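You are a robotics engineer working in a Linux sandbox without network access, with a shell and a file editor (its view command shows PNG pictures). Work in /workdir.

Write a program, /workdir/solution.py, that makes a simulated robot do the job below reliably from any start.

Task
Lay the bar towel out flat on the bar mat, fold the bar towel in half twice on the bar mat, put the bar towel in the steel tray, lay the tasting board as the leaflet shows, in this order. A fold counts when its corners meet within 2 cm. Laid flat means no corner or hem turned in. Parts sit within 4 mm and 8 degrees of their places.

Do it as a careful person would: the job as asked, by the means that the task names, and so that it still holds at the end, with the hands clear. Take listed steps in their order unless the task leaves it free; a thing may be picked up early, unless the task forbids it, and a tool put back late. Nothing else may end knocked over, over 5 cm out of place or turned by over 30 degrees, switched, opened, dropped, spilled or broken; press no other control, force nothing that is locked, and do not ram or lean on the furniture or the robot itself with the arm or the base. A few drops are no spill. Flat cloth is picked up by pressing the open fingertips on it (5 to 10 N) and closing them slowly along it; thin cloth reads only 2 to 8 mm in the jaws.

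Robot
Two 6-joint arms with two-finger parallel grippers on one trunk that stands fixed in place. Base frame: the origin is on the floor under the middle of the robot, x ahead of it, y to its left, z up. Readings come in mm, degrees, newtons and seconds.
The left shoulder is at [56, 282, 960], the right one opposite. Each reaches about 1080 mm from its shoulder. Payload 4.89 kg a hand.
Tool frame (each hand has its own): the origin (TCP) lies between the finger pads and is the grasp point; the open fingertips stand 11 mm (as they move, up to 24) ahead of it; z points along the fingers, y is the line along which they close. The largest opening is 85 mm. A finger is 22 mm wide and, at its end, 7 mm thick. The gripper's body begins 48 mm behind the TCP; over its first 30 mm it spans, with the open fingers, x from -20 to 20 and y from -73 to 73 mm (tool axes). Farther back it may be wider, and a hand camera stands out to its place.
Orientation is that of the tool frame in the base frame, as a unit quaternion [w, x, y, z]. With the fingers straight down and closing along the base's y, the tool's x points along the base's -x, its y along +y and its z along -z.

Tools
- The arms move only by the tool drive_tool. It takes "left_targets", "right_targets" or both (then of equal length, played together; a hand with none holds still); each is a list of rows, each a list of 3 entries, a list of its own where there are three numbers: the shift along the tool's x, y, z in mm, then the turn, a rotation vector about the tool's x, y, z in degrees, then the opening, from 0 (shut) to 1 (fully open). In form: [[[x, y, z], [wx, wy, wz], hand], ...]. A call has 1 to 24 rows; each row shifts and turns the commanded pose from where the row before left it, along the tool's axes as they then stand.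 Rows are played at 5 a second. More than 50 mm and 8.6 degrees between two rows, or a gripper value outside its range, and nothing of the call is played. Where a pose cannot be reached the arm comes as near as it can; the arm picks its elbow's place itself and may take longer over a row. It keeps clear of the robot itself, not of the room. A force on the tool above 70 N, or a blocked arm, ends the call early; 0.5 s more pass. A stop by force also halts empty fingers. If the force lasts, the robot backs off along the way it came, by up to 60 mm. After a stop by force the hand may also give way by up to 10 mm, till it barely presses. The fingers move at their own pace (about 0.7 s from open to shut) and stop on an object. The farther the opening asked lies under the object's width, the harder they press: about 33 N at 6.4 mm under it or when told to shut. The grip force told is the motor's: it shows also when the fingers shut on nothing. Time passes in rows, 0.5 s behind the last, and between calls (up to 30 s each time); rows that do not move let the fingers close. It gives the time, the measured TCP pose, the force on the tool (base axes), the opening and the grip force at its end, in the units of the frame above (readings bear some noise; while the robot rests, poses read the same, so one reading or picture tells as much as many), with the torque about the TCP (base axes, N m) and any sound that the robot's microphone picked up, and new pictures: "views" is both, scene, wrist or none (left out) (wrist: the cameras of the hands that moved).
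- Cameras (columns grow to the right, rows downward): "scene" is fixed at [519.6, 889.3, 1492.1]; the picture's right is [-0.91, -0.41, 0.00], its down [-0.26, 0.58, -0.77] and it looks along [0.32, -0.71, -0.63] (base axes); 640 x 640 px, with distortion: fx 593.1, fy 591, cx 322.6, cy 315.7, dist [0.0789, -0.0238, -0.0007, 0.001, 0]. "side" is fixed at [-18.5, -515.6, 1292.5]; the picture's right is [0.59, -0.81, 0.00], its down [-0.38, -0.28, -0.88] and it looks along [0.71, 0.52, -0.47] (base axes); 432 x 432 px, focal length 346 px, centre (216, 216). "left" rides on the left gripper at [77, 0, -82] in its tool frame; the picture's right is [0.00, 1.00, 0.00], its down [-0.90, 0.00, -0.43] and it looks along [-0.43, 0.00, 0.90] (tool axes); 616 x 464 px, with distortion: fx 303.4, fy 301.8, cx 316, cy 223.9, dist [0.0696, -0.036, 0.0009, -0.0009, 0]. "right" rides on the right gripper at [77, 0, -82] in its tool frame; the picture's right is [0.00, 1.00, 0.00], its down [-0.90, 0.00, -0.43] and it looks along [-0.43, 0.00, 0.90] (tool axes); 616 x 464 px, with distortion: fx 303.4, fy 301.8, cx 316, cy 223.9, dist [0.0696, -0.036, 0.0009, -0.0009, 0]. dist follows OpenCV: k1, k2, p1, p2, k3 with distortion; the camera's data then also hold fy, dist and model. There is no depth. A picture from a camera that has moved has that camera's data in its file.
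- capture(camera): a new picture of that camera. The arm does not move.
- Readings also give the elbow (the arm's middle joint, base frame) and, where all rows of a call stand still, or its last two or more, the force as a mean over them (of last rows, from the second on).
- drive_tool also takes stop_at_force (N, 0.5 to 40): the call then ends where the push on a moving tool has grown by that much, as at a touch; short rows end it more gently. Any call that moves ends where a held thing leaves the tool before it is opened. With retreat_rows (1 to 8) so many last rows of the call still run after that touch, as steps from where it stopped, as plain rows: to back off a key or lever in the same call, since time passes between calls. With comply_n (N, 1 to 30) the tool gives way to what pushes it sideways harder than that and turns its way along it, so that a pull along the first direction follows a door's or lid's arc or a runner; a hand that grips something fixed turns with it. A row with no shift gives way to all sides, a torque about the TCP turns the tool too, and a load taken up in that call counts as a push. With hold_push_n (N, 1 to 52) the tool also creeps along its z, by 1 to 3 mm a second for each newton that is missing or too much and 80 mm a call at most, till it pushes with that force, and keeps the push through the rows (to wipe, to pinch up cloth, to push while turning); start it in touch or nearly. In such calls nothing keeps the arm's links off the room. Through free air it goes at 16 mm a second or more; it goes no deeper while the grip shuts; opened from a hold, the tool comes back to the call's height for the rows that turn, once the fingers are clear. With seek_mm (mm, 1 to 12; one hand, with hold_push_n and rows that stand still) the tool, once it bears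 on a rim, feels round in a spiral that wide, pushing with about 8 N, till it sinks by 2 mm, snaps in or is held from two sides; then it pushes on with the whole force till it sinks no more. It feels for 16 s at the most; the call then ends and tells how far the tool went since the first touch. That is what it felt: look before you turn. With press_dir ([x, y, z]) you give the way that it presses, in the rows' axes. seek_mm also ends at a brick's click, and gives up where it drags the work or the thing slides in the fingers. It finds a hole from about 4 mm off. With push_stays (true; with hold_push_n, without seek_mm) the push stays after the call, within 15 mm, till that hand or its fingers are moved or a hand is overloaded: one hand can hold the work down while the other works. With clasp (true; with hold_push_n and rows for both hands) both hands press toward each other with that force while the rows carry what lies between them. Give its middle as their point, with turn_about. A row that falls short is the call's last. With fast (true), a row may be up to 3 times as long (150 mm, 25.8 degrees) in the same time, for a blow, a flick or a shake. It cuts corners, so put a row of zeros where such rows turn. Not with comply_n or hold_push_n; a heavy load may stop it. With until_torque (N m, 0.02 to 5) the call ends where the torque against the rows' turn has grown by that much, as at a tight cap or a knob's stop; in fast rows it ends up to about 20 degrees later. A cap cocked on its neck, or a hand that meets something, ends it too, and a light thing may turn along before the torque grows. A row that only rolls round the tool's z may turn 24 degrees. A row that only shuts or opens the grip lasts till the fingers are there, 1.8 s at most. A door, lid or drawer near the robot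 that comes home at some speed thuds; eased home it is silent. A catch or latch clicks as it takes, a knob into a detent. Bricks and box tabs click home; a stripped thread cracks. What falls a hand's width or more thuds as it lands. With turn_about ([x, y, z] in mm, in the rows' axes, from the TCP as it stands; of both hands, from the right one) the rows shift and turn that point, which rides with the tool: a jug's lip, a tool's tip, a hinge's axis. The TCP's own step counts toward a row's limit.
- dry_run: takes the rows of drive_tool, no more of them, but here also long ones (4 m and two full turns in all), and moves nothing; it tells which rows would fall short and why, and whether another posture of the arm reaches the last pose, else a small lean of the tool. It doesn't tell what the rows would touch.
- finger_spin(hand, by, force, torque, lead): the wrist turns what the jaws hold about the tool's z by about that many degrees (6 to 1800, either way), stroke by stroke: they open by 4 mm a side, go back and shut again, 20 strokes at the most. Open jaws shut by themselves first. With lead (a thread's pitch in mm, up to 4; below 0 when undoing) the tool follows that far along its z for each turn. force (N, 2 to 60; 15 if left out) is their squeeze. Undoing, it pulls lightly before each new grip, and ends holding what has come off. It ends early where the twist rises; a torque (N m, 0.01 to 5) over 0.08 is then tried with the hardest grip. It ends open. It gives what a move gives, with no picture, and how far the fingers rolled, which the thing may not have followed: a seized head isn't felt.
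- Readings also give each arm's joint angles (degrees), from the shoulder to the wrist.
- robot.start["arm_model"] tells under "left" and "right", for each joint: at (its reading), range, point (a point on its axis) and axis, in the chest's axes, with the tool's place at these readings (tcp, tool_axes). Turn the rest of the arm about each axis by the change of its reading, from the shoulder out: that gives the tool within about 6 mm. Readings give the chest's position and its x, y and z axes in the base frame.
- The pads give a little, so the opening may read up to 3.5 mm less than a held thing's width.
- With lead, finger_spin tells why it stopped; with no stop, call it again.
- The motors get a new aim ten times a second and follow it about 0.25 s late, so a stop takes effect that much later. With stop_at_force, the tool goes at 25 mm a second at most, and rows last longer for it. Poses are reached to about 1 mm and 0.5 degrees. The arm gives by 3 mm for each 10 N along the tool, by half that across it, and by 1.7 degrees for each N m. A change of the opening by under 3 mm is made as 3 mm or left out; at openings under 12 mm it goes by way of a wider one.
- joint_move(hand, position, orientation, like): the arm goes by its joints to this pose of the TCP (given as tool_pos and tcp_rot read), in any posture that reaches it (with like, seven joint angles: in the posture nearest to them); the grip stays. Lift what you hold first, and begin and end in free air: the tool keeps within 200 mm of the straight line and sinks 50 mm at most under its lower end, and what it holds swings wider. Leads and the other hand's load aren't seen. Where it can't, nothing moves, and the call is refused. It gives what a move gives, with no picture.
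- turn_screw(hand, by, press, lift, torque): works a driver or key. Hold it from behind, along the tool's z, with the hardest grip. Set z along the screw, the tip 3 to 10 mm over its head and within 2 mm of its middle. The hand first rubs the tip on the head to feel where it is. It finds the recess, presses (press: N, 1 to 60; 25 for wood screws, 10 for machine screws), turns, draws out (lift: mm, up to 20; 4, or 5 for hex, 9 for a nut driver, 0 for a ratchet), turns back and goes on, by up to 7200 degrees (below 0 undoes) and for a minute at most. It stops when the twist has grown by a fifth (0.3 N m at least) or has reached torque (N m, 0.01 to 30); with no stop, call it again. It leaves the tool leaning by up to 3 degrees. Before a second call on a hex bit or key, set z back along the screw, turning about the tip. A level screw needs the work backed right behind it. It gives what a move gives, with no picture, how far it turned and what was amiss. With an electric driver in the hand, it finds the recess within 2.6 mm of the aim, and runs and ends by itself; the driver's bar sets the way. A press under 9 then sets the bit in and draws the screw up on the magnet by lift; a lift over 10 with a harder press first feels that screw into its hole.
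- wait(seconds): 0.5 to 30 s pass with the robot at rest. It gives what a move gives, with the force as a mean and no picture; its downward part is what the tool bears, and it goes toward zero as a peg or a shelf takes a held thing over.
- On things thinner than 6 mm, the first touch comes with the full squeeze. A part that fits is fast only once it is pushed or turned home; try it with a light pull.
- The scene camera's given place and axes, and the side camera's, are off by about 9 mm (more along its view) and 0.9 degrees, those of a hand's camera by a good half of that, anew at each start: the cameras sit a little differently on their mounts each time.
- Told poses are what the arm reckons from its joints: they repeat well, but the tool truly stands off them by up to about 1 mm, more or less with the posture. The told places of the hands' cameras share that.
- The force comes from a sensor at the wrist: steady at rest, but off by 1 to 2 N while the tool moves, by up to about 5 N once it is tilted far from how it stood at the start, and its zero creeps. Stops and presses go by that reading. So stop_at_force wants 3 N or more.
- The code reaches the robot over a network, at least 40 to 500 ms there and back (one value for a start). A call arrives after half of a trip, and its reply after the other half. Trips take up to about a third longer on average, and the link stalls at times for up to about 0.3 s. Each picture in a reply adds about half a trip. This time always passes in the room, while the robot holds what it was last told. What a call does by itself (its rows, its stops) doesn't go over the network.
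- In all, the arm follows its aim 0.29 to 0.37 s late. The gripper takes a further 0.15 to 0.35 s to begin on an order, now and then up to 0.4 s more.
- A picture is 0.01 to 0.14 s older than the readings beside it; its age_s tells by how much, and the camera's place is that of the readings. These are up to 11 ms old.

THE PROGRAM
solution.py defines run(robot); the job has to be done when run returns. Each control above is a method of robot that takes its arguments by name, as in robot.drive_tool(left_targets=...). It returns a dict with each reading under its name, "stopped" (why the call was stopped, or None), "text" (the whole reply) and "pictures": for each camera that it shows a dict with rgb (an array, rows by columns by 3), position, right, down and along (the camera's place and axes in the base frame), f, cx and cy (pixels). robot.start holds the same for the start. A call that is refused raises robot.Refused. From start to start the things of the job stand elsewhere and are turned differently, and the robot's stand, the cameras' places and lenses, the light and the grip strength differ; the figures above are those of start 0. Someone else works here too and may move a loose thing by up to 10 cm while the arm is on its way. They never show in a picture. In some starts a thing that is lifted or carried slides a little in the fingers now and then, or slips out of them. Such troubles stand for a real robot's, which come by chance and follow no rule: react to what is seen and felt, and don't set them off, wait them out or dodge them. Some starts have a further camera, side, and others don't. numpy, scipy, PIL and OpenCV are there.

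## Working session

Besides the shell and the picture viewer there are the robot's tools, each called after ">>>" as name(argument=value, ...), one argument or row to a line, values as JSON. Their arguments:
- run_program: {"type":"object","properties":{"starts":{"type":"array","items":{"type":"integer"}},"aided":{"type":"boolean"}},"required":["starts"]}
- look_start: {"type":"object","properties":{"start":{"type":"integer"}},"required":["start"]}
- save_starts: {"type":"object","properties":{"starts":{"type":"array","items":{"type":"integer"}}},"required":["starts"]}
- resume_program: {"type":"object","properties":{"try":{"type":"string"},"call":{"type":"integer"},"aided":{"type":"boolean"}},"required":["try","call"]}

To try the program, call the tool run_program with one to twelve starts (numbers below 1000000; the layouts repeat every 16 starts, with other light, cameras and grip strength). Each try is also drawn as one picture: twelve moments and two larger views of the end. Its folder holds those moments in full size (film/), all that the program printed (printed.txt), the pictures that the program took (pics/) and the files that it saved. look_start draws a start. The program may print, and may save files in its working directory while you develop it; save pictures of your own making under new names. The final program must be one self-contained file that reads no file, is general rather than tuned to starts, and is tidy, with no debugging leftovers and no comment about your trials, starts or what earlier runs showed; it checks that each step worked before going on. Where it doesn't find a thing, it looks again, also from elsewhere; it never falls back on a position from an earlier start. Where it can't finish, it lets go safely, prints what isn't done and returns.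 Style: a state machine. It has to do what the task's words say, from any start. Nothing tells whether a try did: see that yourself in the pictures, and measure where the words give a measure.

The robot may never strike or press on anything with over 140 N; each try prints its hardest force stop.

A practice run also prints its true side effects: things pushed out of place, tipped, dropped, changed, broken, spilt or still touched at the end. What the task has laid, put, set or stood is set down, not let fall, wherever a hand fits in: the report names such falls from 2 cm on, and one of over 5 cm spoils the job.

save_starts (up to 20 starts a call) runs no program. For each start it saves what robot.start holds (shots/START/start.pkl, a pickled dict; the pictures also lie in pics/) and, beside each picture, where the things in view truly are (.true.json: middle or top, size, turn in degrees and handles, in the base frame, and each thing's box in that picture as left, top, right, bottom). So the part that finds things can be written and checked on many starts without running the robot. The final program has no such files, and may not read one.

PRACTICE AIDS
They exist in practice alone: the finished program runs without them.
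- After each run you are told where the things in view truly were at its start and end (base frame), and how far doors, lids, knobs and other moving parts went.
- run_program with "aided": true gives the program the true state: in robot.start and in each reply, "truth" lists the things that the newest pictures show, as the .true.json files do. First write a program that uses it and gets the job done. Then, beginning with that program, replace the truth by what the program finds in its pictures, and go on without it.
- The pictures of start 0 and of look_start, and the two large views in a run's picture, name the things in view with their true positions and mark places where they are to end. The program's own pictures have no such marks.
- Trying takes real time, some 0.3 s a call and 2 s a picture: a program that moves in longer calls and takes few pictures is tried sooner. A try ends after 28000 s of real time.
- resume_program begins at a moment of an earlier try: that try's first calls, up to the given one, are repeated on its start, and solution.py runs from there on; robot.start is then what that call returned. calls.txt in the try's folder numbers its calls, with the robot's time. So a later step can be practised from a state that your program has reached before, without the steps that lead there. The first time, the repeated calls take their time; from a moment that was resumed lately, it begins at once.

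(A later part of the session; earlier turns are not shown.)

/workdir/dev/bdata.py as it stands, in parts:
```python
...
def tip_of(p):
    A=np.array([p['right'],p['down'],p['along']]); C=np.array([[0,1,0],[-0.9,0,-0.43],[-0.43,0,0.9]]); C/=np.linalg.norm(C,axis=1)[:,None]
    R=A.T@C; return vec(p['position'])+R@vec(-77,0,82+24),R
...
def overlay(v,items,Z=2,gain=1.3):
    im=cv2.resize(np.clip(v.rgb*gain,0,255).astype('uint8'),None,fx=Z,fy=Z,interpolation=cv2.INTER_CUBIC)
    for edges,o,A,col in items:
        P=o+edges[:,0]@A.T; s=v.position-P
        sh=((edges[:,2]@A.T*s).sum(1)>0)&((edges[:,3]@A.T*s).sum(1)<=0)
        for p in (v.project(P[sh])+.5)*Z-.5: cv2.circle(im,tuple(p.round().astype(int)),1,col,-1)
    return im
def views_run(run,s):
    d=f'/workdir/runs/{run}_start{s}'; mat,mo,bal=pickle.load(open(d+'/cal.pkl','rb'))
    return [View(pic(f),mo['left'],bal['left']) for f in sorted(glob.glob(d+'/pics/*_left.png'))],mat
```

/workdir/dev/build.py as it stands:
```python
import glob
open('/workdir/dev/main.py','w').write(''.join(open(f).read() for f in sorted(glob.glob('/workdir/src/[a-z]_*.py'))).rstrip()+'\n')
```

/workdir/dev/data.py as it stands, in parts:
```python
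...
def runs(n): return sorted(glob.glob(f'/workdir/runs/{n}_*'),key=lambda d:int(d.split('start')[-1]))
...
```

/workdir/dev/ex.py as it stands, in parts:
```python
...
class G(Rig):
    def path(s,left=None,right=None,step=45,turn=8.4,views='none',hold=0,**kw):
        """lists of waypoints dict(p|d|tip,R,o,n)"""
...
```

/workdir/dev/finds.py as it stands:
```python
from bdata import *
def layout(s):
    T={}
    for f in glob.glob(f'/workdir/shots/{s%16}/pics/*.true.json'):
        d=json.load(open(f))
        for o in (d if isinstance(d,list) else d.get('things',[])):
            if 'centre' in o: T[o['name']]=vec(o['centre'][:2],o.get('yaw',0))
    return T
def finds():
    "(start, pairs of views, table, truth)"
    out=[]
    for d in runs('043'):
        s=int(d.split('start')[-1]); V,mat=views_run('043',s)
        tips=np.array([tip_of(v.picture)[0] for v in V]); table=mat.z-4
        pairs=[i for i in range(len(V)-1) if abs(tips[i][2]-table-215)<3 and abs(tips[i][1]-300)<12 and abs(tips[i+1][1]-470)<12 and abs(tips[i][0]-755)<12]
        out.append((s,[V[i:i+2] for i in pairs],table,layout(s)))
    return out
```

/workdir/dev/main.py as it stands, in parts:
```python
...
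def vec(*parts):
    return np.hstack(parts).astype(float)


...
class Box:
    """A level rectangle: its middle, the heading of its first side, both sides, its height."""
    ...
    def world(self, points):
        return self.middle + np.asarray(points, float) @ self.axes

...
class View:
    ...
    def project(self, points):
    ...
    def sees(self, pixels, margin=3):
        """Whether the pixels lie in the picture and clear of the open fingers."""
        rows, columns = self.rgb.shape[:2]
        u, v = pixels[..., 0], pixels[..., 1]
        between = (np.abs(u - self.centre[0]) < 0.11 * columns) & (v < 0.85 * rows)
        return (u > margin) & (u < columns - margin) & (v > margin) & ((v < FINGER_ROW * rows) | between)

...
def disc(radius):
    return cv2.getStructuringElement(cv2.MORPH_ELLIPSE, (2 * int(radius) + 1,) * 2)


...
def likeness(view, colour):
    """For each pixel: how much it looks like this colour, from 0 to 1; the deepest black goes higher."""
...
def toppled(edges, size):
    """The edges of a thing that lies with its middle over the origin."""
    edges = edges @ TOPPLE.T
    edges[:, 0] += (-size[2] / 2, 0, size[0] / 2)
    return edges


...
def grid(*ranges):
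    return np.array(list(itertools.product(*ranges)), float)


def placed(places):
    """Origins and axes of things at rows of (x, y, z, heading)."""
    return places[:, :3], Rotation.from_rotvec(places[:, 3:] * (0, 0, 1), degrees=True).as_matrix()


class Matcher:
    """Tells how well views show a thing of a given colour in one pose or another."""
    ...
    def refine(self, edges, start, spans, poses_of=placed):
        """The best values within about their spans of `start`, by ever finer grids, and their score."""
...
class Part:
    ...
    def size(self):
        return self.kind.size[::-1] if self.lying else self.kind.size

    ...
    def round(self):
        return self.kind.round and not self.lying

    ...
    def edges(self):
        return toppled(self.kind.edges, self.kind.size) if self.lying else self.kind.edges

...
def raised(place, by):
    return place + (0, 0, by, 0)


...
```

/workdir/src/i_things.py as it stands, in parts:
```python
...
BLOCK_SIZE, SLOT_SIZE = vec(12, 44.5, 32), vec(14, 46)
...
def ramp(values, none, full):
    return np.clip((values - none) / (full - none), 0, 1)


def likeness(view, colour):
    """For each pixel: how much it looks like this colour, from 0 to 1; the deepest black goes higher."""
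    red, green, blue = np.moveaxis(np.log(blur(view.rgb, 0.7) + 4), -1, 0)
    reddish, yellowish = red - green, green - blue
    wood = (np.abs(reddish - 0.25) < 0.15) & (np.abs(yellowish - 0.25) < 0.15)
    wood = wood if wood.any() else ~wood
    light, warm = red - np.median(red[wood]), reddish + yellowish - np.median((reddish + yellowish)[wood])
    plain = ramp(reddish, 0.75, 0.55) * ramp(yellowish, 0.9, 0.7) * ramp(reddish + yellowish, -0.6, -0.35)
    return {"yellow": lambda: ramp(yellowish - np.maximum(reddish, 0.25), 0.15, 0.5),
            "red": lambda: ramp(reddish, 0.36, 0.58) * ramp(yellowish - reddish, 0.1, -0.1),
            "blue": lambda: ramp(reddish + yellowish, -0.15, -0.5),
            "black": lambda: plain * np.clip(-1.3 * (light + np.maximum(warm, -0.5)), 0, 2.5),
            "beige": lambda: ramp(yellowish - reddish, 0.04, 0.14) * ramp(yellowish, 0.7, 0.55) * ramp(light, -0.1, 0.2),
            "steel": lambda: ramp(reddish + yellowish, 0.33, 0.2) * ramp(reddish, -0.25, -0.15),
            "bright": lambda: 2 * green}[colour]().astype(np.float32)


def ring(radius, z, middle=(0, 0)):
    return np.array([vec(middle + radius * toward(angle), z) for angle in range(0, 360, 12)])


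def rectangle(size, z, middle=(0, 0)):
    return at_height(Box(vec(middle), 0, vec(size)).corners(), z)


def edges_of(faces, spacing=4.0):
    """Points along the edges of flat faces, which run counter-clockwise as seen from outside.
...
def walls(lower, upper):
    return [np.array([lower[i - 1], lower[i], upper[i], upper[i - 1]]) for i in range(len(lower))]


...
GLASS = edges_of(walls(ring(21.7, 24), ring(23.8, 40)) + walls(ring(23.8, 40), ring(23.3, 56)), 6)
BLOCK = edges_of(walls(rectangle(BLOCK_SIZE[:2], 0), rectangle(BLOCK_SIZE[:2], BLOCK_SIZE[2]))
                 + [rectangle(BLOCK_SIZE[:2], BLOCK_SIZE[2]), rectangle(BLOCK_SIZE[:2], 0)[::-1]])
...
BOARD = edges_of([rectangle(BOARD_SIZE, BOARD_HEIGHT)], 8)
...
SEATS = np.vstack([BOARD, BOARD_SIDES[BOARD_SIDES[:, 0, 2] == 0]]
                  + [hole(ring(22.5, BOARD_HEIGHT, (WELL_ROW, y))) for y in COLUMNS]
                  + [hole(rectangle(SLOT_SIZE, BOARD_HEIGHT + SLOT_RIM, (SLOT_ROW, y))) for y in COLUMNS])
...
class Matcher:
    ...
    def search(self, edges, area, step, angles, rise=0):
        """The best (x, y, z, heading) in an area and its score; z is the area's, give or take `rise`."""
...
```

View /workdir/view/m.png

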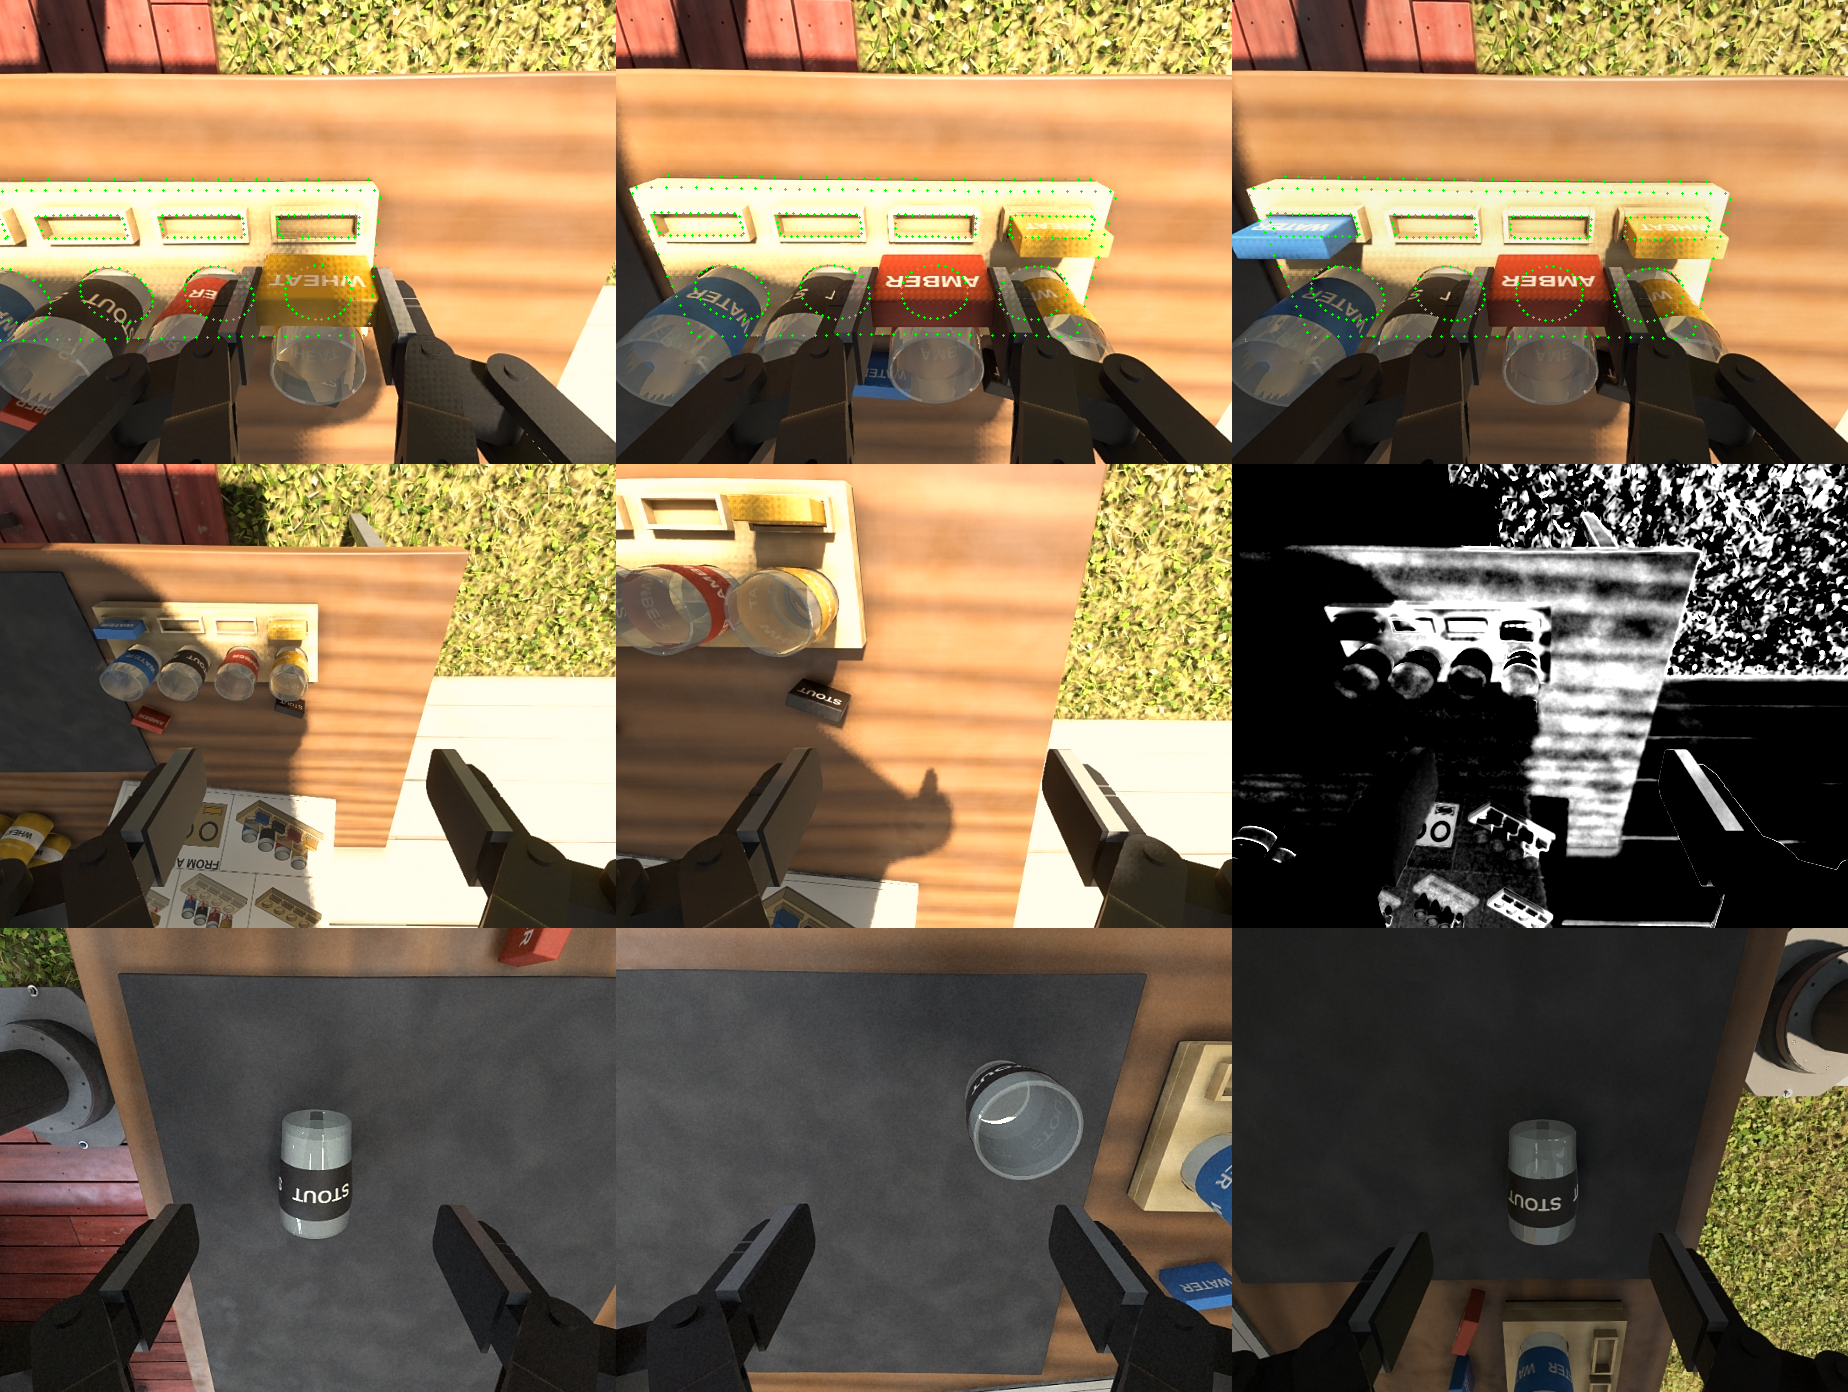

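```bash
cd /workdir; grep -h "went since" runs/044_start108/log.txt runs/044_start111/log.txt | cut -c1-260; grep -n "close\|true" runs/044_start109/log.txt | sed -n 9,16p; grep -n "close\|true\|found" runs/044_start119/log.txt | tail -8; cat > /tmp/t8.py <<'EOF'
import sys; sys.path.insert(0,'/workdir/dev')
from finds import *
ims=[]
V,mat=views_run('044',109); v=V[33]
p=Part(GLASSES,'black',None,True)
for h in (90,-90):
    pl,sc=Matcher([v],'black').refine(p.edges,vec(725,90,mat.z,h),(8,8,0,10)); print(pl,sc)
    o,A=placed(pl[None]); ims.append(overlay(v,[(p.edges,o[0],A[0],(0,255,0))],Z=1,gain=2))
ims.append((likeness(v,'black')*100).astype('uint8'))
V,mat=views_run('044',119); v=V[-3]
pl,sc=Matcher([v],'black').refine(GLASS,vec(655,152,mat.z,0),(8,8,0,0)); print(pl,sc)
o,A=placed(pl[None]); ims.append(overlay(v,[(GLASS,o[0],A[0],(0,255,0))],Z=1,gain=2)); ims.append((likeness(v,'black')*100).astype('uint8'))
V,mat=views_run('044',115); ims.append(np.clip(V[-2].rgb,0,255).astype('uint8'))
grid(ims,3)
EOF
python3 /tmp/t8.py
```

```text
   !! 73 the left tool went since the first touch: [-1.6, -0.2, -7.9] | stopped in row 10 (left hand): it sank and bears again, or is held from two sides; the commanded pose is now the measured one
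   !! 86 the left tool went since the first touch: [-2.7, 0.4, -0.1] | stopped in row 10 (left hand): it sank and bears again, or is held from two sides; the commanded pose is now the measured one
   !! 103 the left tool went since the first touch: [-0.6, 0.7, -7.9] | stopped in row 10 (left hand): it sank and bears again, or is held from two sides; the commanded pose is now the measured one
   !! 116 the left tool went since the first touch: [-2.0, -0.7, -7.9] | stopped in row 10 (left hand): it sank and bears again, or is held from two sides; the commanded pose is now the measured one
   !! 129 the left tool went since the first touch: [-0.4, 1.7, -7.9] | stopped in row 10 (left hand): it sank and bears again, or is held from two sides; the commanded pose is now the measured one
   !! 89 the left tool went since the first touch: [-1.6, 0.8, -7.9] | stopped in row 10 (left hand): it sank and bears again, or is held from two sides; the commanded pose is now the measured one
   !! 137 the left tool went since the first touch: [-3.0, 1.0, -0.9] | stopped in row 10 (left hand): it sank and bears again, or is held from two sides; the commanded pose is now the measured one
52:175s #63 close black [862. 336. 739. -90.] 54 o 85.0 0.0
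53:   true black taster glass ([864.0, 330.0, 762.0], -173.0, 88)
55:207s #71 close black [726.  94. 743. -94.] 40 o 85.0 0.0
56:   true black taster glass ([725.0, 88.0, 766.0], -170.0, 88)
74:249s #80 close black [721. 272. 739.   0.] 50 o 85.0 0.0
75:   true black taster glass ([725.0, 88.0, 766.0], -170.0, 88)
82:265s #85 close black [722. 272. 739.   0.] 49 o 85.0 0.0
83:   true black taster glass ([725.0, 88.0, 766.0], -170.0, 88)
87:256s #95 found taster glass black False [718. 282. 753.   0.] 37 o 85.1 0.0
88:256s #95 found taster glass black True [732. 268. 758.  72.] 30 o 85.1 0.0
90:264s #96 close black [720. 272. 739.   0.] 46 o 85.1 0.0
91:   true black taster glass ([655.0, 152.0, 780.0], 171.0, 0)
93:272s #100 found taster glass black False [721. 272. 739.   0.] 60 o 85.1 0.0
94:272s #100 found taster glass black True [772. 479. 739.  16.] 49 o 85.1 0.0
95:272s #100 found taster glass black False [719. 273. 763.   0.] 38 o 85.1 0.0
96:272s #100 found taster glass black True [731. 268. 760.  78.] 30 o 85.1 0.0
[725.6  87.8 743.2  86.7] 0.6195444818443779
[726.2  93.9 743.2 -93.8] 0.4017421833861918
[655.1 152.6 743.1   0. ] 0.38871714252045636
```

View /workdir/view/m.png

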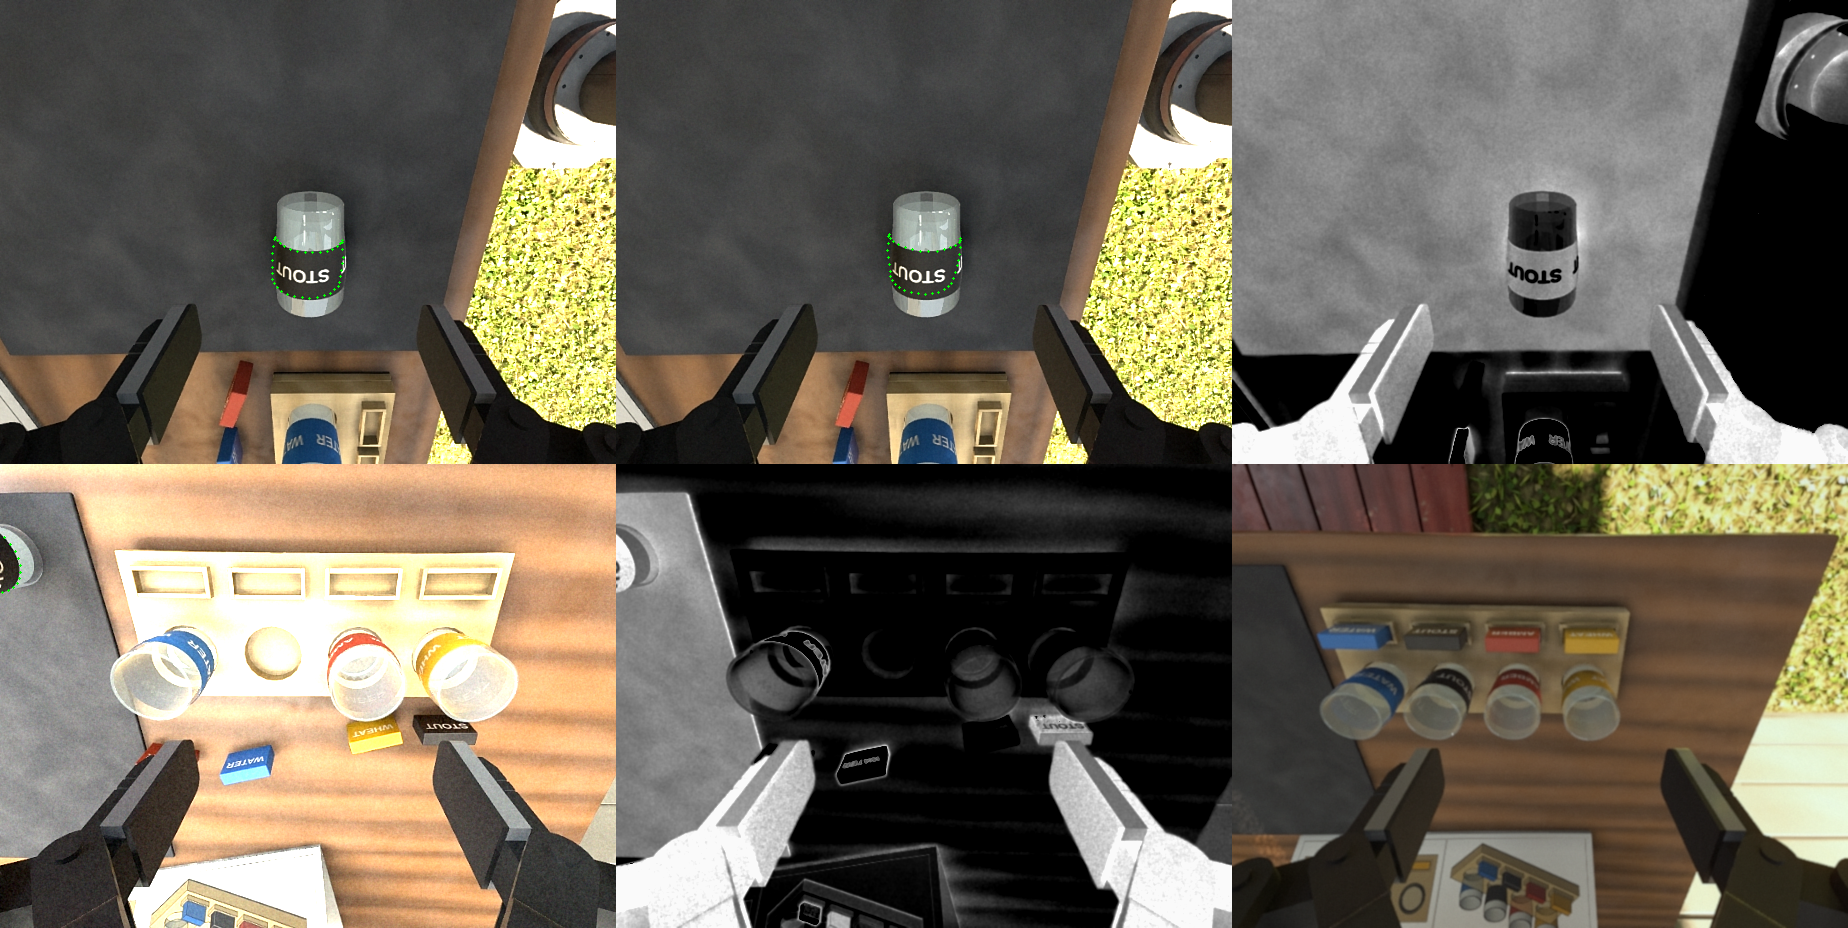

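```bash
cd /workdir; python3 - <<'EOF'
p='src/i_things.py'; s=open(p).read()
s=s.replace('''"black": lambda: plain * np.clip(''','''"black": lambda: cv2.erode(plain, disc(2)) * np.clip(''')
s=s.replace('''"bright": lambda: 2 * green}''','''"bright": lambda: 4 * green}''')
s=s.replace('''            "beige": lambda: ramp(yellowish - reddish, 0.04, 0.14) * ramp(yellowish, 0.7, 0.55) * ramp(light, -0.1, 0.2),\n''','')
s=s.replace('''BLOCK = edges_of(''','''GLASS_BODY = edges_of(walls(ring(19, 0), ring(21.7, 24)) + walls(ring(21.7, 24), ring(22.5, 72))
                      + [ring(22.5, 72), ring(19, 0)[::-1]], 6)
LABELS = edges_of(walls(rectangle((BLOCK_SIZE[0], 35), 16), rectangle((BLOCK_SIZE[0], 35), 24))[0::2], 3)
BLOCK = edges_of(''')
open(p,'w').write(s)
EOF
python3 dev/build.py
cat > /tmp/t9.py <<'EOF'
import sys; sys.path.insert(0,'/workdir/dev')
from finds import *
import time
print([f[2].round(1).tolist() for f in LABELS[[0,-1]]])
for run in ('043','044'):
  for d in runs(run):
    s=int(d.split('start')[-1]); V,mat=views_run(run,s); table=mat.z-4
    tips=np.array([tip_of(v.picture)[0] for v in V]); out=[]
    area=Box(mat.world((-40, mat.size[1] / 2 + 190)), mat.angle, vec(320, 380), table)
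    k=[i for i,t in enumerate(tips) if abs(t[2]-table-290)<3 and abs(t[0]-640)<15 and abs(t[1]-365)<15]
    for i in k[:1]+k[1:][-1:]:
        t0=time.time(); p,sc=Matcher([V[i]],'bright').search(np.vstack([BOARD,SEATS[SEATS[:,0,2]==0]]),area,8,np.arange(-60,61,6))
        out.append(f"{(p-(705,370,table,0)).round()} {sc:.2f} {time.time()-t0:.1f}s")
    k=[i for i,t in enumerate(tips) if abs(t[0]-669)<5 and 795<t[2]<826 and abs(t[1]-370)<110]
    for i in k[-3:]:
        v=V[i]; place=vec(705,370,table,0); px_=v.project(place[:3]+SEATS[:,0]); vis=v.sees(px_)&(px_[:,1]<255); m=Matcher([v],'bright')
        out.append('%.2f/%.2f'%(m.refine(SEATS[vis],place,(5,5,0,2))[1],m.refine(SEATS[vis],place+(22,-19,0,0),(5,5,0,2))[1]))
    print(s,' | '.join(out))
EOF
python3 /tmp/t9.py
```

```text
[[1.0, -0.0, 0.0], [-1.0, 0.0, 0.0]]
96 [-1.  1.  0.  0.] 0.97 0.5s | 0.77/0.15 | 0.74/0.26 | 0.84/0.26
97 0.86/0.39 | 0.87/0.19 | 0.73/0.33
98 [2. 1. 0. 0.] 1.04 0.5s
99 [-0.  1.  0.  0.] 1.00 0.5s
100 [ 1.  1.  0. -0.] 1.04 0.4s | 0.75/0.29 | 0.92/0.20 | 0.81/0.28
101 [ 1. -0.  0.  0.] 1.03 0.5s | 0.69/0.34 | 0.77/0.33 | 0.78/0.26
102 [-0.  1.  0.  0.] 1.05 0.4s | 0.80/0.22 | 0.77/0.40 | 0.80/0.25
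103 [2. 0. 0. 0.] 1.04 0.5s
104 [0. 1. 0. 0.] 1.01 0.4s | 0.78/0.26 | 0.78/0.25 | 0.93/0.27
105 [ 0. -0.  0. -0.] 0.87 0.5s
106 [ 1. -1.  0.  0.] 1.05 0.5s | 0.69/0.34 | 0.69/0.39 | 0.79/0.28
107 [1. 1. 0. 0.] 1.05 0.5s | 0.67/0.30 | 0.73/0.40 | 0.76/0.36
108 [1. 0. 0. 0.] 1.05 0.5s | [-1. -0.  0.  0.] 0.75 0.5s | 0.94/0.41 | 0.96/0.33 | 0.83/0.35
109 [ 1. -0.  0.  0.] 0.96 0.5s | [-108.  185.    0.    1.] 0.60 0.5s
110 [-0.  0.  0. -0.] 1.05 0.5s | [-61. -21.   0.  -0.] 0.63 0.5s | 1.01/0.40 | 0.95/0.31
111 [-0.  0.  0.  0.] 1.05 0.4s | [-0.  0.  0.  0.] 0.74 0.4s | 0.89/0.49 | 0.97/0.49 | 0.79/0.51
112 [ 1. -1.  0.  0.] 0.85 0.4s | [ 1. -1.  0.  0.] 0.55 0.4s | 0.47/0.46 | 0.54/0.46 | 0.50/0.42
113 [ 1. -1.  0.  0.] 1.00 0.4s | [ 1. -2.  0.  0.] 0.62 0.4s | 0.91/0.31 | 0.85/0.46 | 0.79/0.38
114 [ 0. -0.  0.  0.] 1.05 0.5s | [-96. 196.   0.  -0.] 0.30 0.4s | 0.99/0.45 | 0.97/0.40 | 0.95/0.50
115 [-0. -2.  0.  0.] 1.02 0.4s | [-0. -2.  0.  0.] 0.77 0.4s | 0.95/0.41 | 0.98/0.44 | 0.89/0.37
116 [-0.  2.  0. -0.] 1.05 0.4s | 0.89/0.40 | 0.89/0.43 | 0.94/0.29
117 [ 3.  1.  0. -0.] 1.02 0.5s | [ 3.  1.  0. -0.] 0.80 0.5s
118 [-0.  2.  0.  0.] 0.89 0.4s | [-0.  3.  0.  0.] 0.67 0.4s
119 [-1.  0.  0.  0.] 1.04 0.5s | [-1. -0.  0.  0.] 0.83 0.5s
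```

```bash
cd /workdir; cat > /tmp/t10.py <<'EOF'
import sys; sys.path.insert(0,'/workdir/dev')
from finds import *
order=COLOURS
for d in runs('044'):
    s=int(d.split('start')[-1]); V,mat=views_run('044',s); table=mat.z-4
    tips=np.array([tip_of(v.picture)[0] for v in V])
    k=[i for i,t in enumerate(tips) if abs(t[2]-table-190)<3 and abs(t[1]-435)<8]
    for n,i in enumerate(k):
        out=[]
        for kind in (GLASSES,BLOCKS):
            for c,y in zip(order,COLUMNS):
                seat=vec(704.5+kind.row,370.5+y,table+kind.floor,0); depth=kind.rim-kind.floor
                m=Matcher(V[i:i+2],c); shown=kind.edges[kind.edges[:,0,2]>depth]
                out.append('%.0f/%.0f'%(100*m.refine(shown,seat,(2,2,0,0))[1],100*m.refine(shown,raised(seat,depth),(4,4,0,0))[1]))
        print(s,n,' '.join(out))
    k=[i for i,t in enumerate(tips) if abs(t[1]-90)<40 and 830<t[2]<845 and i>10 and abs(tip_of(V[i].picture)[1][1,0])>0.9]
    L=[l for l in open(d+'/log.txt') if 'lying (' in l or 'close' in l]
    for i in k[:1]:
        col={109:'black',110:'blue',114:'red',115:'red',117:'red',118:'black',119:'black'}[s]; kind=BLOCKS if s==115 else GLASSES
        p=Part(kind,col,None,True); out=[]
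        for h in (90,-90):
            pl,sc=Matcher([V[i]],col).refine(p.edges,vec(725,90,mat.z,h),(8,8,0,10))
            pale=toppled(GLASS_BODY if kind.round else LABELS,kind.size)
            out.append((pl.round(),round(sc,2),round(Matcher([V[i]],'bright').refine(pale,pl,(0.5,0.5,0,0))[1],2)))
        print('   lying',s,out)
EOF
python3 /tmp/t10.py
```

```text
108 0 76/44 44/33 81/53 75/50 15/18 18/21 37/34 15/19
108 1 76/51 45/32 82/46 76/44 91/74 82/60 84/63 88/69
   lying 109 [(array([726.,  88., 743.,  87.]), 0.62, 0.73), (array([726.,  94., 743., -94.]), 0.4, 0.53)]
110 0 79/52 72/46 86/50 71/52 17/12 16/15 19/18 16/16
   lying 110 [(array([723.,  84., 744.,  93.]), 0.64, 0.9), (array([724.,  91., 744., -87.]), 0.54, 0.74)]
111 0 77/49 73/47 82/48 76/46 18/15 19/19 23/21 16/15
112 0 79/45 78/47 56/42 64/46 18/16 20/20 19/20 18/18
113 0 76/47 68/42 78/49 72/49 20/17 21/21 22/20 20/22
114 0 78/52 70/43 87/57 69/61 16/15 15/15 17/33 16/20
   lying 114 [(array([722.,  94., 744.,  92.]), 0.84, 0.93), (array([722., 103., 744., -91.]), 0.74, 0.47)]
115 0 78/46 69/46 82/55 71/47 15/14 15/21 18/26 16/17
115 1 77/52 68/40 83/51 71/50 91/81 86/67 81/63 87/79
   lying 115 [(array([726.,  89., 744.,  90.]), 0.95, 1.03), (array([726.,  89., 744., -90.]), 0.95, -0.19)]
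116 0 76/49 70/42 83/55 77/58 17/15 16/20 20/32 16/17
116 1 76/49 70/42 84/56 77/49 92/79 86/65 85/75 87/79
   lying 117 [(array([729.,  92., 745.,  91.]), 0.85, 0.86), (array([728.,  98., 745., -88.]), 0.55, 0.65)]
118 0 68/50 70/49 8/17 13/12 22/20 22/20 29/34 21/19
   lying 118 [(array([724.,  89., 743.,  87.]), 0.68, 0.62), (array([723.,  96., 743., -94.]), 0.62, 0.25)]
   lying 119 [(array([726.,  88., 743.,  92.]), 0.43, 0.56), (array([725.,  92., 743., -88.]), 0.68, 0.73)]
```

```bash
cd /workdir; ls; wc -l src/*.py; cat src/a_geometry.py src/b_camera.py
```

```text
dev
old
pics
runs
shots
solution.py
src
start0
view
  115 src/a_geometry.py
  199 src/b_camera.py
  166 src/c_arms.py
   98 src/d_towel_sight.py
   57 src/e_survey.py
  141 src/f_towel_work.py
  206 src/g_flatten.py
  153 src/h_fold.py
  184 src/i_things.py
  345 src/j_board.py
    3 src/z_dev.py
 1667 total
"""Lay a bar towel flat, fold it twice, put it in the tray, then lay the tasting board.

Everything is found with the two hand cameras. Lengths are mm, angles degrees, forces N.
"""
import itertools
import math
from collections import Counter
from dataclasses import dataclass, replace
from functools import cached_property

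import cv2
import numpy as np
from scipy.ndimage import gaussian_filter1d, map_coordinates
from scipy.optimize import least_squares
from scipy.spatial.transform import Rotation

HANDS = ("left", "right")
SIDE = {"left": 1, "right": -1}
OTHER = {"left": "right", "right": "left"}


class Trouble(Exception):
    """A step cannot be finished."""


# ---------------------------------------------------------------- geometry

def vec(*parts):
    return np.hstack(parts).astype(float)


def length(v):
    return float(np.linalg.norm(v))


def unit(v):
    return np.asarray(v, float) / max(length(v), 1e-9)


def heading(v):
    return math.degrees(math.atan2(v[1], v[0]))


def toward(angle):
    return vec(math.cos(math.radians(angle)), math.sin(math.radians(angle)))


def left_of(v):
    return vec(-v[1], v[0])


def wrap(angle, period=360):
    return (angle + period / 2) % period - period / 2


def turn(axis, angle):
    return Rotation.from_rotvec(unit(axis) * math.radians(angle)).as_matrix()


def hand_axes(yaw=0.0, lean=0.0, way=None):
    """Tool axes for fingers that point down, leaning toward the heading `way`.

    At yaw 0 they close along the base's y and the camera looks ahead; it also leans that way by default.
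    """
    ahead = toward(yaw if way is None else way)
    return turn((ahead[1], -ahead[0], 0), lean) @ turn((0, 0, 1), yaw) @ np.diag([-1.0, 1.0, -1.0])


@dataclass
class Box:
    """A level rectangle: its middle, the heading of its first side, both sides, its height."""
    middle: np.ndarray
    angle: float
    size: np.ndarray
    z: float = 0.0

    @property
    def axes(self):
        return np.array([toward(self.angle), toward(self.angle + 90)])

    def local(self, points):
        return (np.asarray(points)[..., :2] - self.middle) @ self.axes.T

    def world(self, points):
        return self.middle + np.asarray(points, float) @ self.axes

    def corners(self):
        return self.world(np.array([[1, 1], [-1, 1], [-1, -1], [1, -1]]) * self.size / 2)

    def outside(self, points):
        """How far the points lie outside; below zero inside."""
        return (np.abs(self.local(points)) - self.size / 2).max(-1)


def fit_box(points, tolerance=3.0):
    """The rectangle that most of an outline follows, with the share of the outline that does."""
    centre = np.median(points, axis=0)
    best = (-1, None)
    for angle in np.arange(-45, 45, 1.0):
        box = Box(centre, angle, np.zeros(2))
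        local = box.local(points)
        votes, limits = 0, []
        for axis, sign in itertools.product((0, 1), (1, -1)):
            counts = np.bincount(np.maximum(sign * local[:, axis], 0).astype(int), minlength=12)
            counts = gaussian_filter1d(np.r_[0, counts[1:]].astype(float), tolerance / 2, mode="constant")
            votes += counts.max()
            limits.append(sign * (counts.argmax() + 0.5))
        if votes > best[0]:
            high, low = vec(limits[0::2]), vec(limits[1::2])
            best = (votes, vec(box.world((high + low) / 2), angle, high - low))
    fit = least_squares(lambda q: Box(q[:2], q[2], q[3:]).outside(points), best[1],
                        loss="cauchy", f_scale=tolerance / 2)
    return Box(fit.x[:2], fit.x[2], fit.x[3:]), float(np.mean(np.abs(fit.fun) < tolerance))


# ---------------------------------------------------------------- pictures

FINGER_ROW = 0.585      # share of a hand picture's height below which the fingers may hide things


class View:
    """A hand camera's picture.

    `mount` is the shift and turn by which the camera sits off its told place; `balance` undoes its colour cast.
    """

    def __init__(self, picture, mount=None, balance=1.0):
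        mount = np.zeros(6) if mount is None else mount
        told = np.array([picture["right"], picture["down"], picture["along"]], float)
        self.picture, self.balance = picture, balance
        self.position = vec(picture["position"]) + mount[:3] @ told
        self.axes = Rotation.from_rotvec(np.radians(mount[3:])).as_matrix() @ told
        self.focal = vec(picture["f"], picture.get("fy", picture["f"]))
        self.centre = vec(picture["cx"], picture["cy"])
        self.dist = vec(picture.get("dist", np.zeros(5)))

    @cached_property
    def rgb(self):
        return (np.asarray(self.picture["rgb"]) * self.balance).astype(np.float32)

    def project(self, points):
        q = (np.asarray(points, float) - self.position) @ self.axes.T
        depth = np.maximum(q[..., 2], 1e-3)
        x, y = q[..., 0] / depth, q[..., 1] / depth
        r2 = np.minimum(x * x + y * y, 2.2)
        k1, k2, p1, p2, k3 = self.dist
        gain = 1 + r2 * (k1 + r2 * (k2 + r2 * k3))
        bent = np.stack([x * gain + 2 * p1 * x * y + p2 * (r2 + 2 * x * x),
                         y * gain + 2 * p2 * x * y + p1 * (r2 + 2 * y * y)], -1)
        return bent * self.focal + self.centre

    def rays(self, pixels):
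        plain = (np.asarray(pixels, float).reshape(-1, 1, 2) - self.centre) / self.focal
        plain = cv2.undistortPoints(plain, np.eye(3), self.dist).reshape(-1, 2)
        return np.c_[plain, np.ones(len(plain))] @ self.axes

    def on_level(self, pixels, z):
        """Where the pixels' rays meet the height z."""
        rays = self.rays(pixels)
        return self.position[:2] + rays[:, :2] * ((z - self.position[2]) / rays[:, 2:])

    def sees(self, pixels, margin=3):
        """Whether the pixels lie in the picture and clear of the open fingers."""
        rows, columns = self.rgb.shape[:2]
        u, v = pixels[..., 0], pixels[..., 1]
        between = (np.abs(u - self.centre[0]) < 0.11 * columns) & (v < 0.85 * rows)
        return (u > margin) & (u < columns - margin) & (v > margin) & ((v < FINGER_ROW * rows) | between)

    def sample(self, points, image=None):
        """The picture's values at points of the room (rows by columns by 3), and which of them it sees."""
        pixels = self.project(points).astype(np.float32)
        image = self.rgb if image is None else image
        return cv2.remap(image, pixels[..., 0], pixels[..., 1], cv2.INTER_LINEAR), self.sees(pixels)


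def at_height(points, z):
    points = np.asarray(points, float)
    return np.concatenate([points, np.broadcast_to(z, points.shape[:-1])[..., None]], -1)


class Plan:
    """What a view shows of a level, drawn to scale: columns along the base's x, rows along its y."""

    def __init__(self, view, middle, reach, z, step=1.0):
        self.origin, self.step = vec(middle) - reach, step
        x, y = (np.arange(0, 2 * r, step) for r in np.broadcast_to(reach, 2))
        self.points = self.origin + np.stack(np.meshgrid(x, y), -1)
        self.rgb, self.seen = view.sample(at_height(self.points, z))

    def at(self, image, points):
        """Values of an image of this plan at points of the level."""
        cells = ((np.asarray(points) - self.origin) / self.step).astype(np.float32)
        flat = cells.reshape(-1, 1, 2) if cells.ndim < 3 else cells
        values = cv2.remap(image.astype(np.float32), flat[..., 0], flat[..., 1], cv2.INTER_LINEAR)
        return values.reshape(cells.shape[:-1] + image.shape[2:])

    def outline(self, mask):
        """The outline of the mask's largest part, counter-clockwise, or None."""
        contours, _ = cv2.findContours(mask.astype(np.uint8), cv2.RETR_EXTERNAL, cv2.CHAIN_APPROX_NONE)
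        if not contours:
            return None
        contour = max(contours, key=cv2.contourArea)
        points = self.origin + contour[:, 0] * self.step
        return points if cv2.contourArea(contour, oriented=True) > 0 else points[::-1]


def blur(image, sigma):
    return cv2.GaussianBlur(image.astype(np.float32), (0, 0), sigma)


def disc(radius):
    return cv2.getStructuringElement(cv2.MORPH_ELLIPSE, (2 * int(radius) + 1,) * 2)


def opened(mask, radius):
    return cv2.morphologyEx(mask.astype(np.uint8), cv2.MORPH_OPEN, disc(radius)) > 0


def warmth(rgb):
    """Near zero on grey things and about 0.7 on the wood, in light or shade."""
    return np.log((rgb[..., 0] + 4.0) / (rgb[..., 2] + 4.0))


def greenness(rgb):
    """Near one on the towel; near zero or below on other things."""
    red, green, blue = np.moveaxis(np.log(rgb + 2.0), -1, 0)
    return np.minimum((green - red) / 0.5, np.minimum(green - blue, 0.8 - (green - blue)) / 0.33)


# ---------------------------------------------------------------- the mat, and the cameras' mounts

def find_mat(view, z):
    """The large, dark, plain grey rectangle that a view shows at about the height z."""
    plan = Plan(view, view.on_level([view.centre * (1, 0.65)], z)[0], 420, z, step=2.0)
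    rgb = blur(plan.rgb, 1.2)
    warm, light = warmth(rgb), np.log(rgb.sum(-1) + 10)
    busy = blur(np.abs(light - blur(light, 3)), 3) > 0.035
    plain = plan.seen & (warm < 0.33) & (greenness(rgb) < 0.4) & ~busy
    depth = cv2.distanceTransform(np.pad(plain, 1).astype(np.uint8), cv2.DIST_L2, 5)[1:-1, 1:-1]
    if depth.max() * plan.step < 50:
        return None
    core = depth > 0.7 * depth.max()
    seed = plan.points[np.unravel_index(depth.argmax(), depth.shape)]
    wood = warm > np.median(warm[core]) + 0.25
    spokes = np.array([toward(a) for a in np.arange(0, 360, 0.5)])
    points = seed + spokes[:, None] * np.arange(30, 420.0)[:, None]
    hits = plan.at(wood & plan.seen, points) > 0.5
    rim = points[np.arange(len(spokes)), hits.argmax(1)][hits.any(1)]
    if len(rim) < 200:
        return None
    mat, share = fit_box(rim, 4.0)
    mat.z = z
    return mat if share > 0.5 and mat.size.min() > 200 else None


def mat_edge_pixels(view, mat, reach):
    """Pixels at which the mat's top gives way to the wood, each with the side that it belongs to."""
    offsets = np.arange(-reach - 4, reach + 4.01, 0.25)
    pixels, sides = [], []
    for axis, sign in itertools.product((0, 1), (1, -1)):
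        if sign * mat.local(view.position)[axis] > mat.size[axis] / 2 + 40:
            continue
        along = np.arange(-mat.size[1 - axis] / 2 + 15, mat.size[1 - axis] / 2 - 15, 5.0)
        local = np.zeros((len(along), len(offsets), 2))
        local[..., axis] = sign * (mat.size[axis] / 2 + offsets)
        local[..., 1 - axis] = along[:, None]
        points = at_height(mat.world(local), mat.z)
        colours, seen = view.sample(points)
        profile = gaussian_filter1d(warmth(colours), 2, axis=1)
        inner, outer = profile[:, :10].mean(1), profile[:, -10:].mean(1)
        good = seen.all(1) & (outer - inner > 0.25) & (outer - inner < 1.1) & (inner < 0.35)
        share = np.clip((profile - inner[:, None]) / np.maximum(outer - inner, 0.1)[:, None], 0, 1)
        edge = np.clip((1 - np.clip(2 * share - 0.5, 0, 1)).sum(1), 0, len(offsets) - 1)
        found = points[:, 0] + (points[:, 1] - points[:, 0]) * (edge[:, None] - 0.5)
        pixels += list(view.project(found[good]))
        sides += [(axis, sign)] * int(good.sum())
    return np.array(pixels).reshape(-1, 2), np.array(sides, int).reshape(-1, 2)


def colour_balance(view, mat):
    """The gains that make the mat neutral grey in this camera."""
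    colours, seen = view.sample(at_height(mat.world(np.mgrid[-20:21, -20:21].T / 45 * mat.size), mat.z))
    grey = np.median(colours[seen & (greenness(colours) < 0.3)], 0)
    return grey.mean() / grey


def calibrate(pictures, mat, touched):
    """Fit the mat's place and both cameras' mounts so that all (hand, picture) pairs agree on its edges.

    The mat's height is fitted too, unless it has been `touched`.
    """
    def unpack(q):
        return {"left": q[:6], "right": q[6:12]}, Box(q[12:14], q[14], q[15:17], mat.z if touched else q[17])

    def misfit(q, edges):
        mounts, box = unpack(q)
        parts = [q[:12] / np.tile([5, 5, 8, 0.5, 0.5, 0.5], 2), (q[17:] - mat.z) / 100]
        for (hand, picture), (pixels, sides) in zip(pictures, edges):
            if len(pixels):
                view = View(picture, mounts[hand])
                points = view.on_level(pixels, box.z)
                off = sides[:, 1] * box.local(points)[np.arange(len(sides)), sides[:, 0]] - box.size[sides[:, 0]] / 2
                parts.append(off * 300 / np.linalg.norm(at_height(points, box.z) - view.position, axis=1))
        return np.concatenate(parts)

    q = vec(np.zeros(12), mat.middle, mat.angle, mat.size, mat.z)
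    for reach, scale in ((30, 5.0), (12, 2.0), (4, 1.0), (3, 0.7)):
        mounts, box = unpack(q)
        edges = [mat_edge_pixels(View(picture, mounts[hand]), box, reach) for hand, picture in pictures]
        fit = least_squares(misfit, q, args=(edges,), loss="soft_l1", f_scale=scale, x_scale="jac", max_nfev=25)
        q = fit.x
    return *unpack(q), float(np.median(np.abs(fit.fun[13:]))) if len(fit.fun) > 300 else math.inf
```

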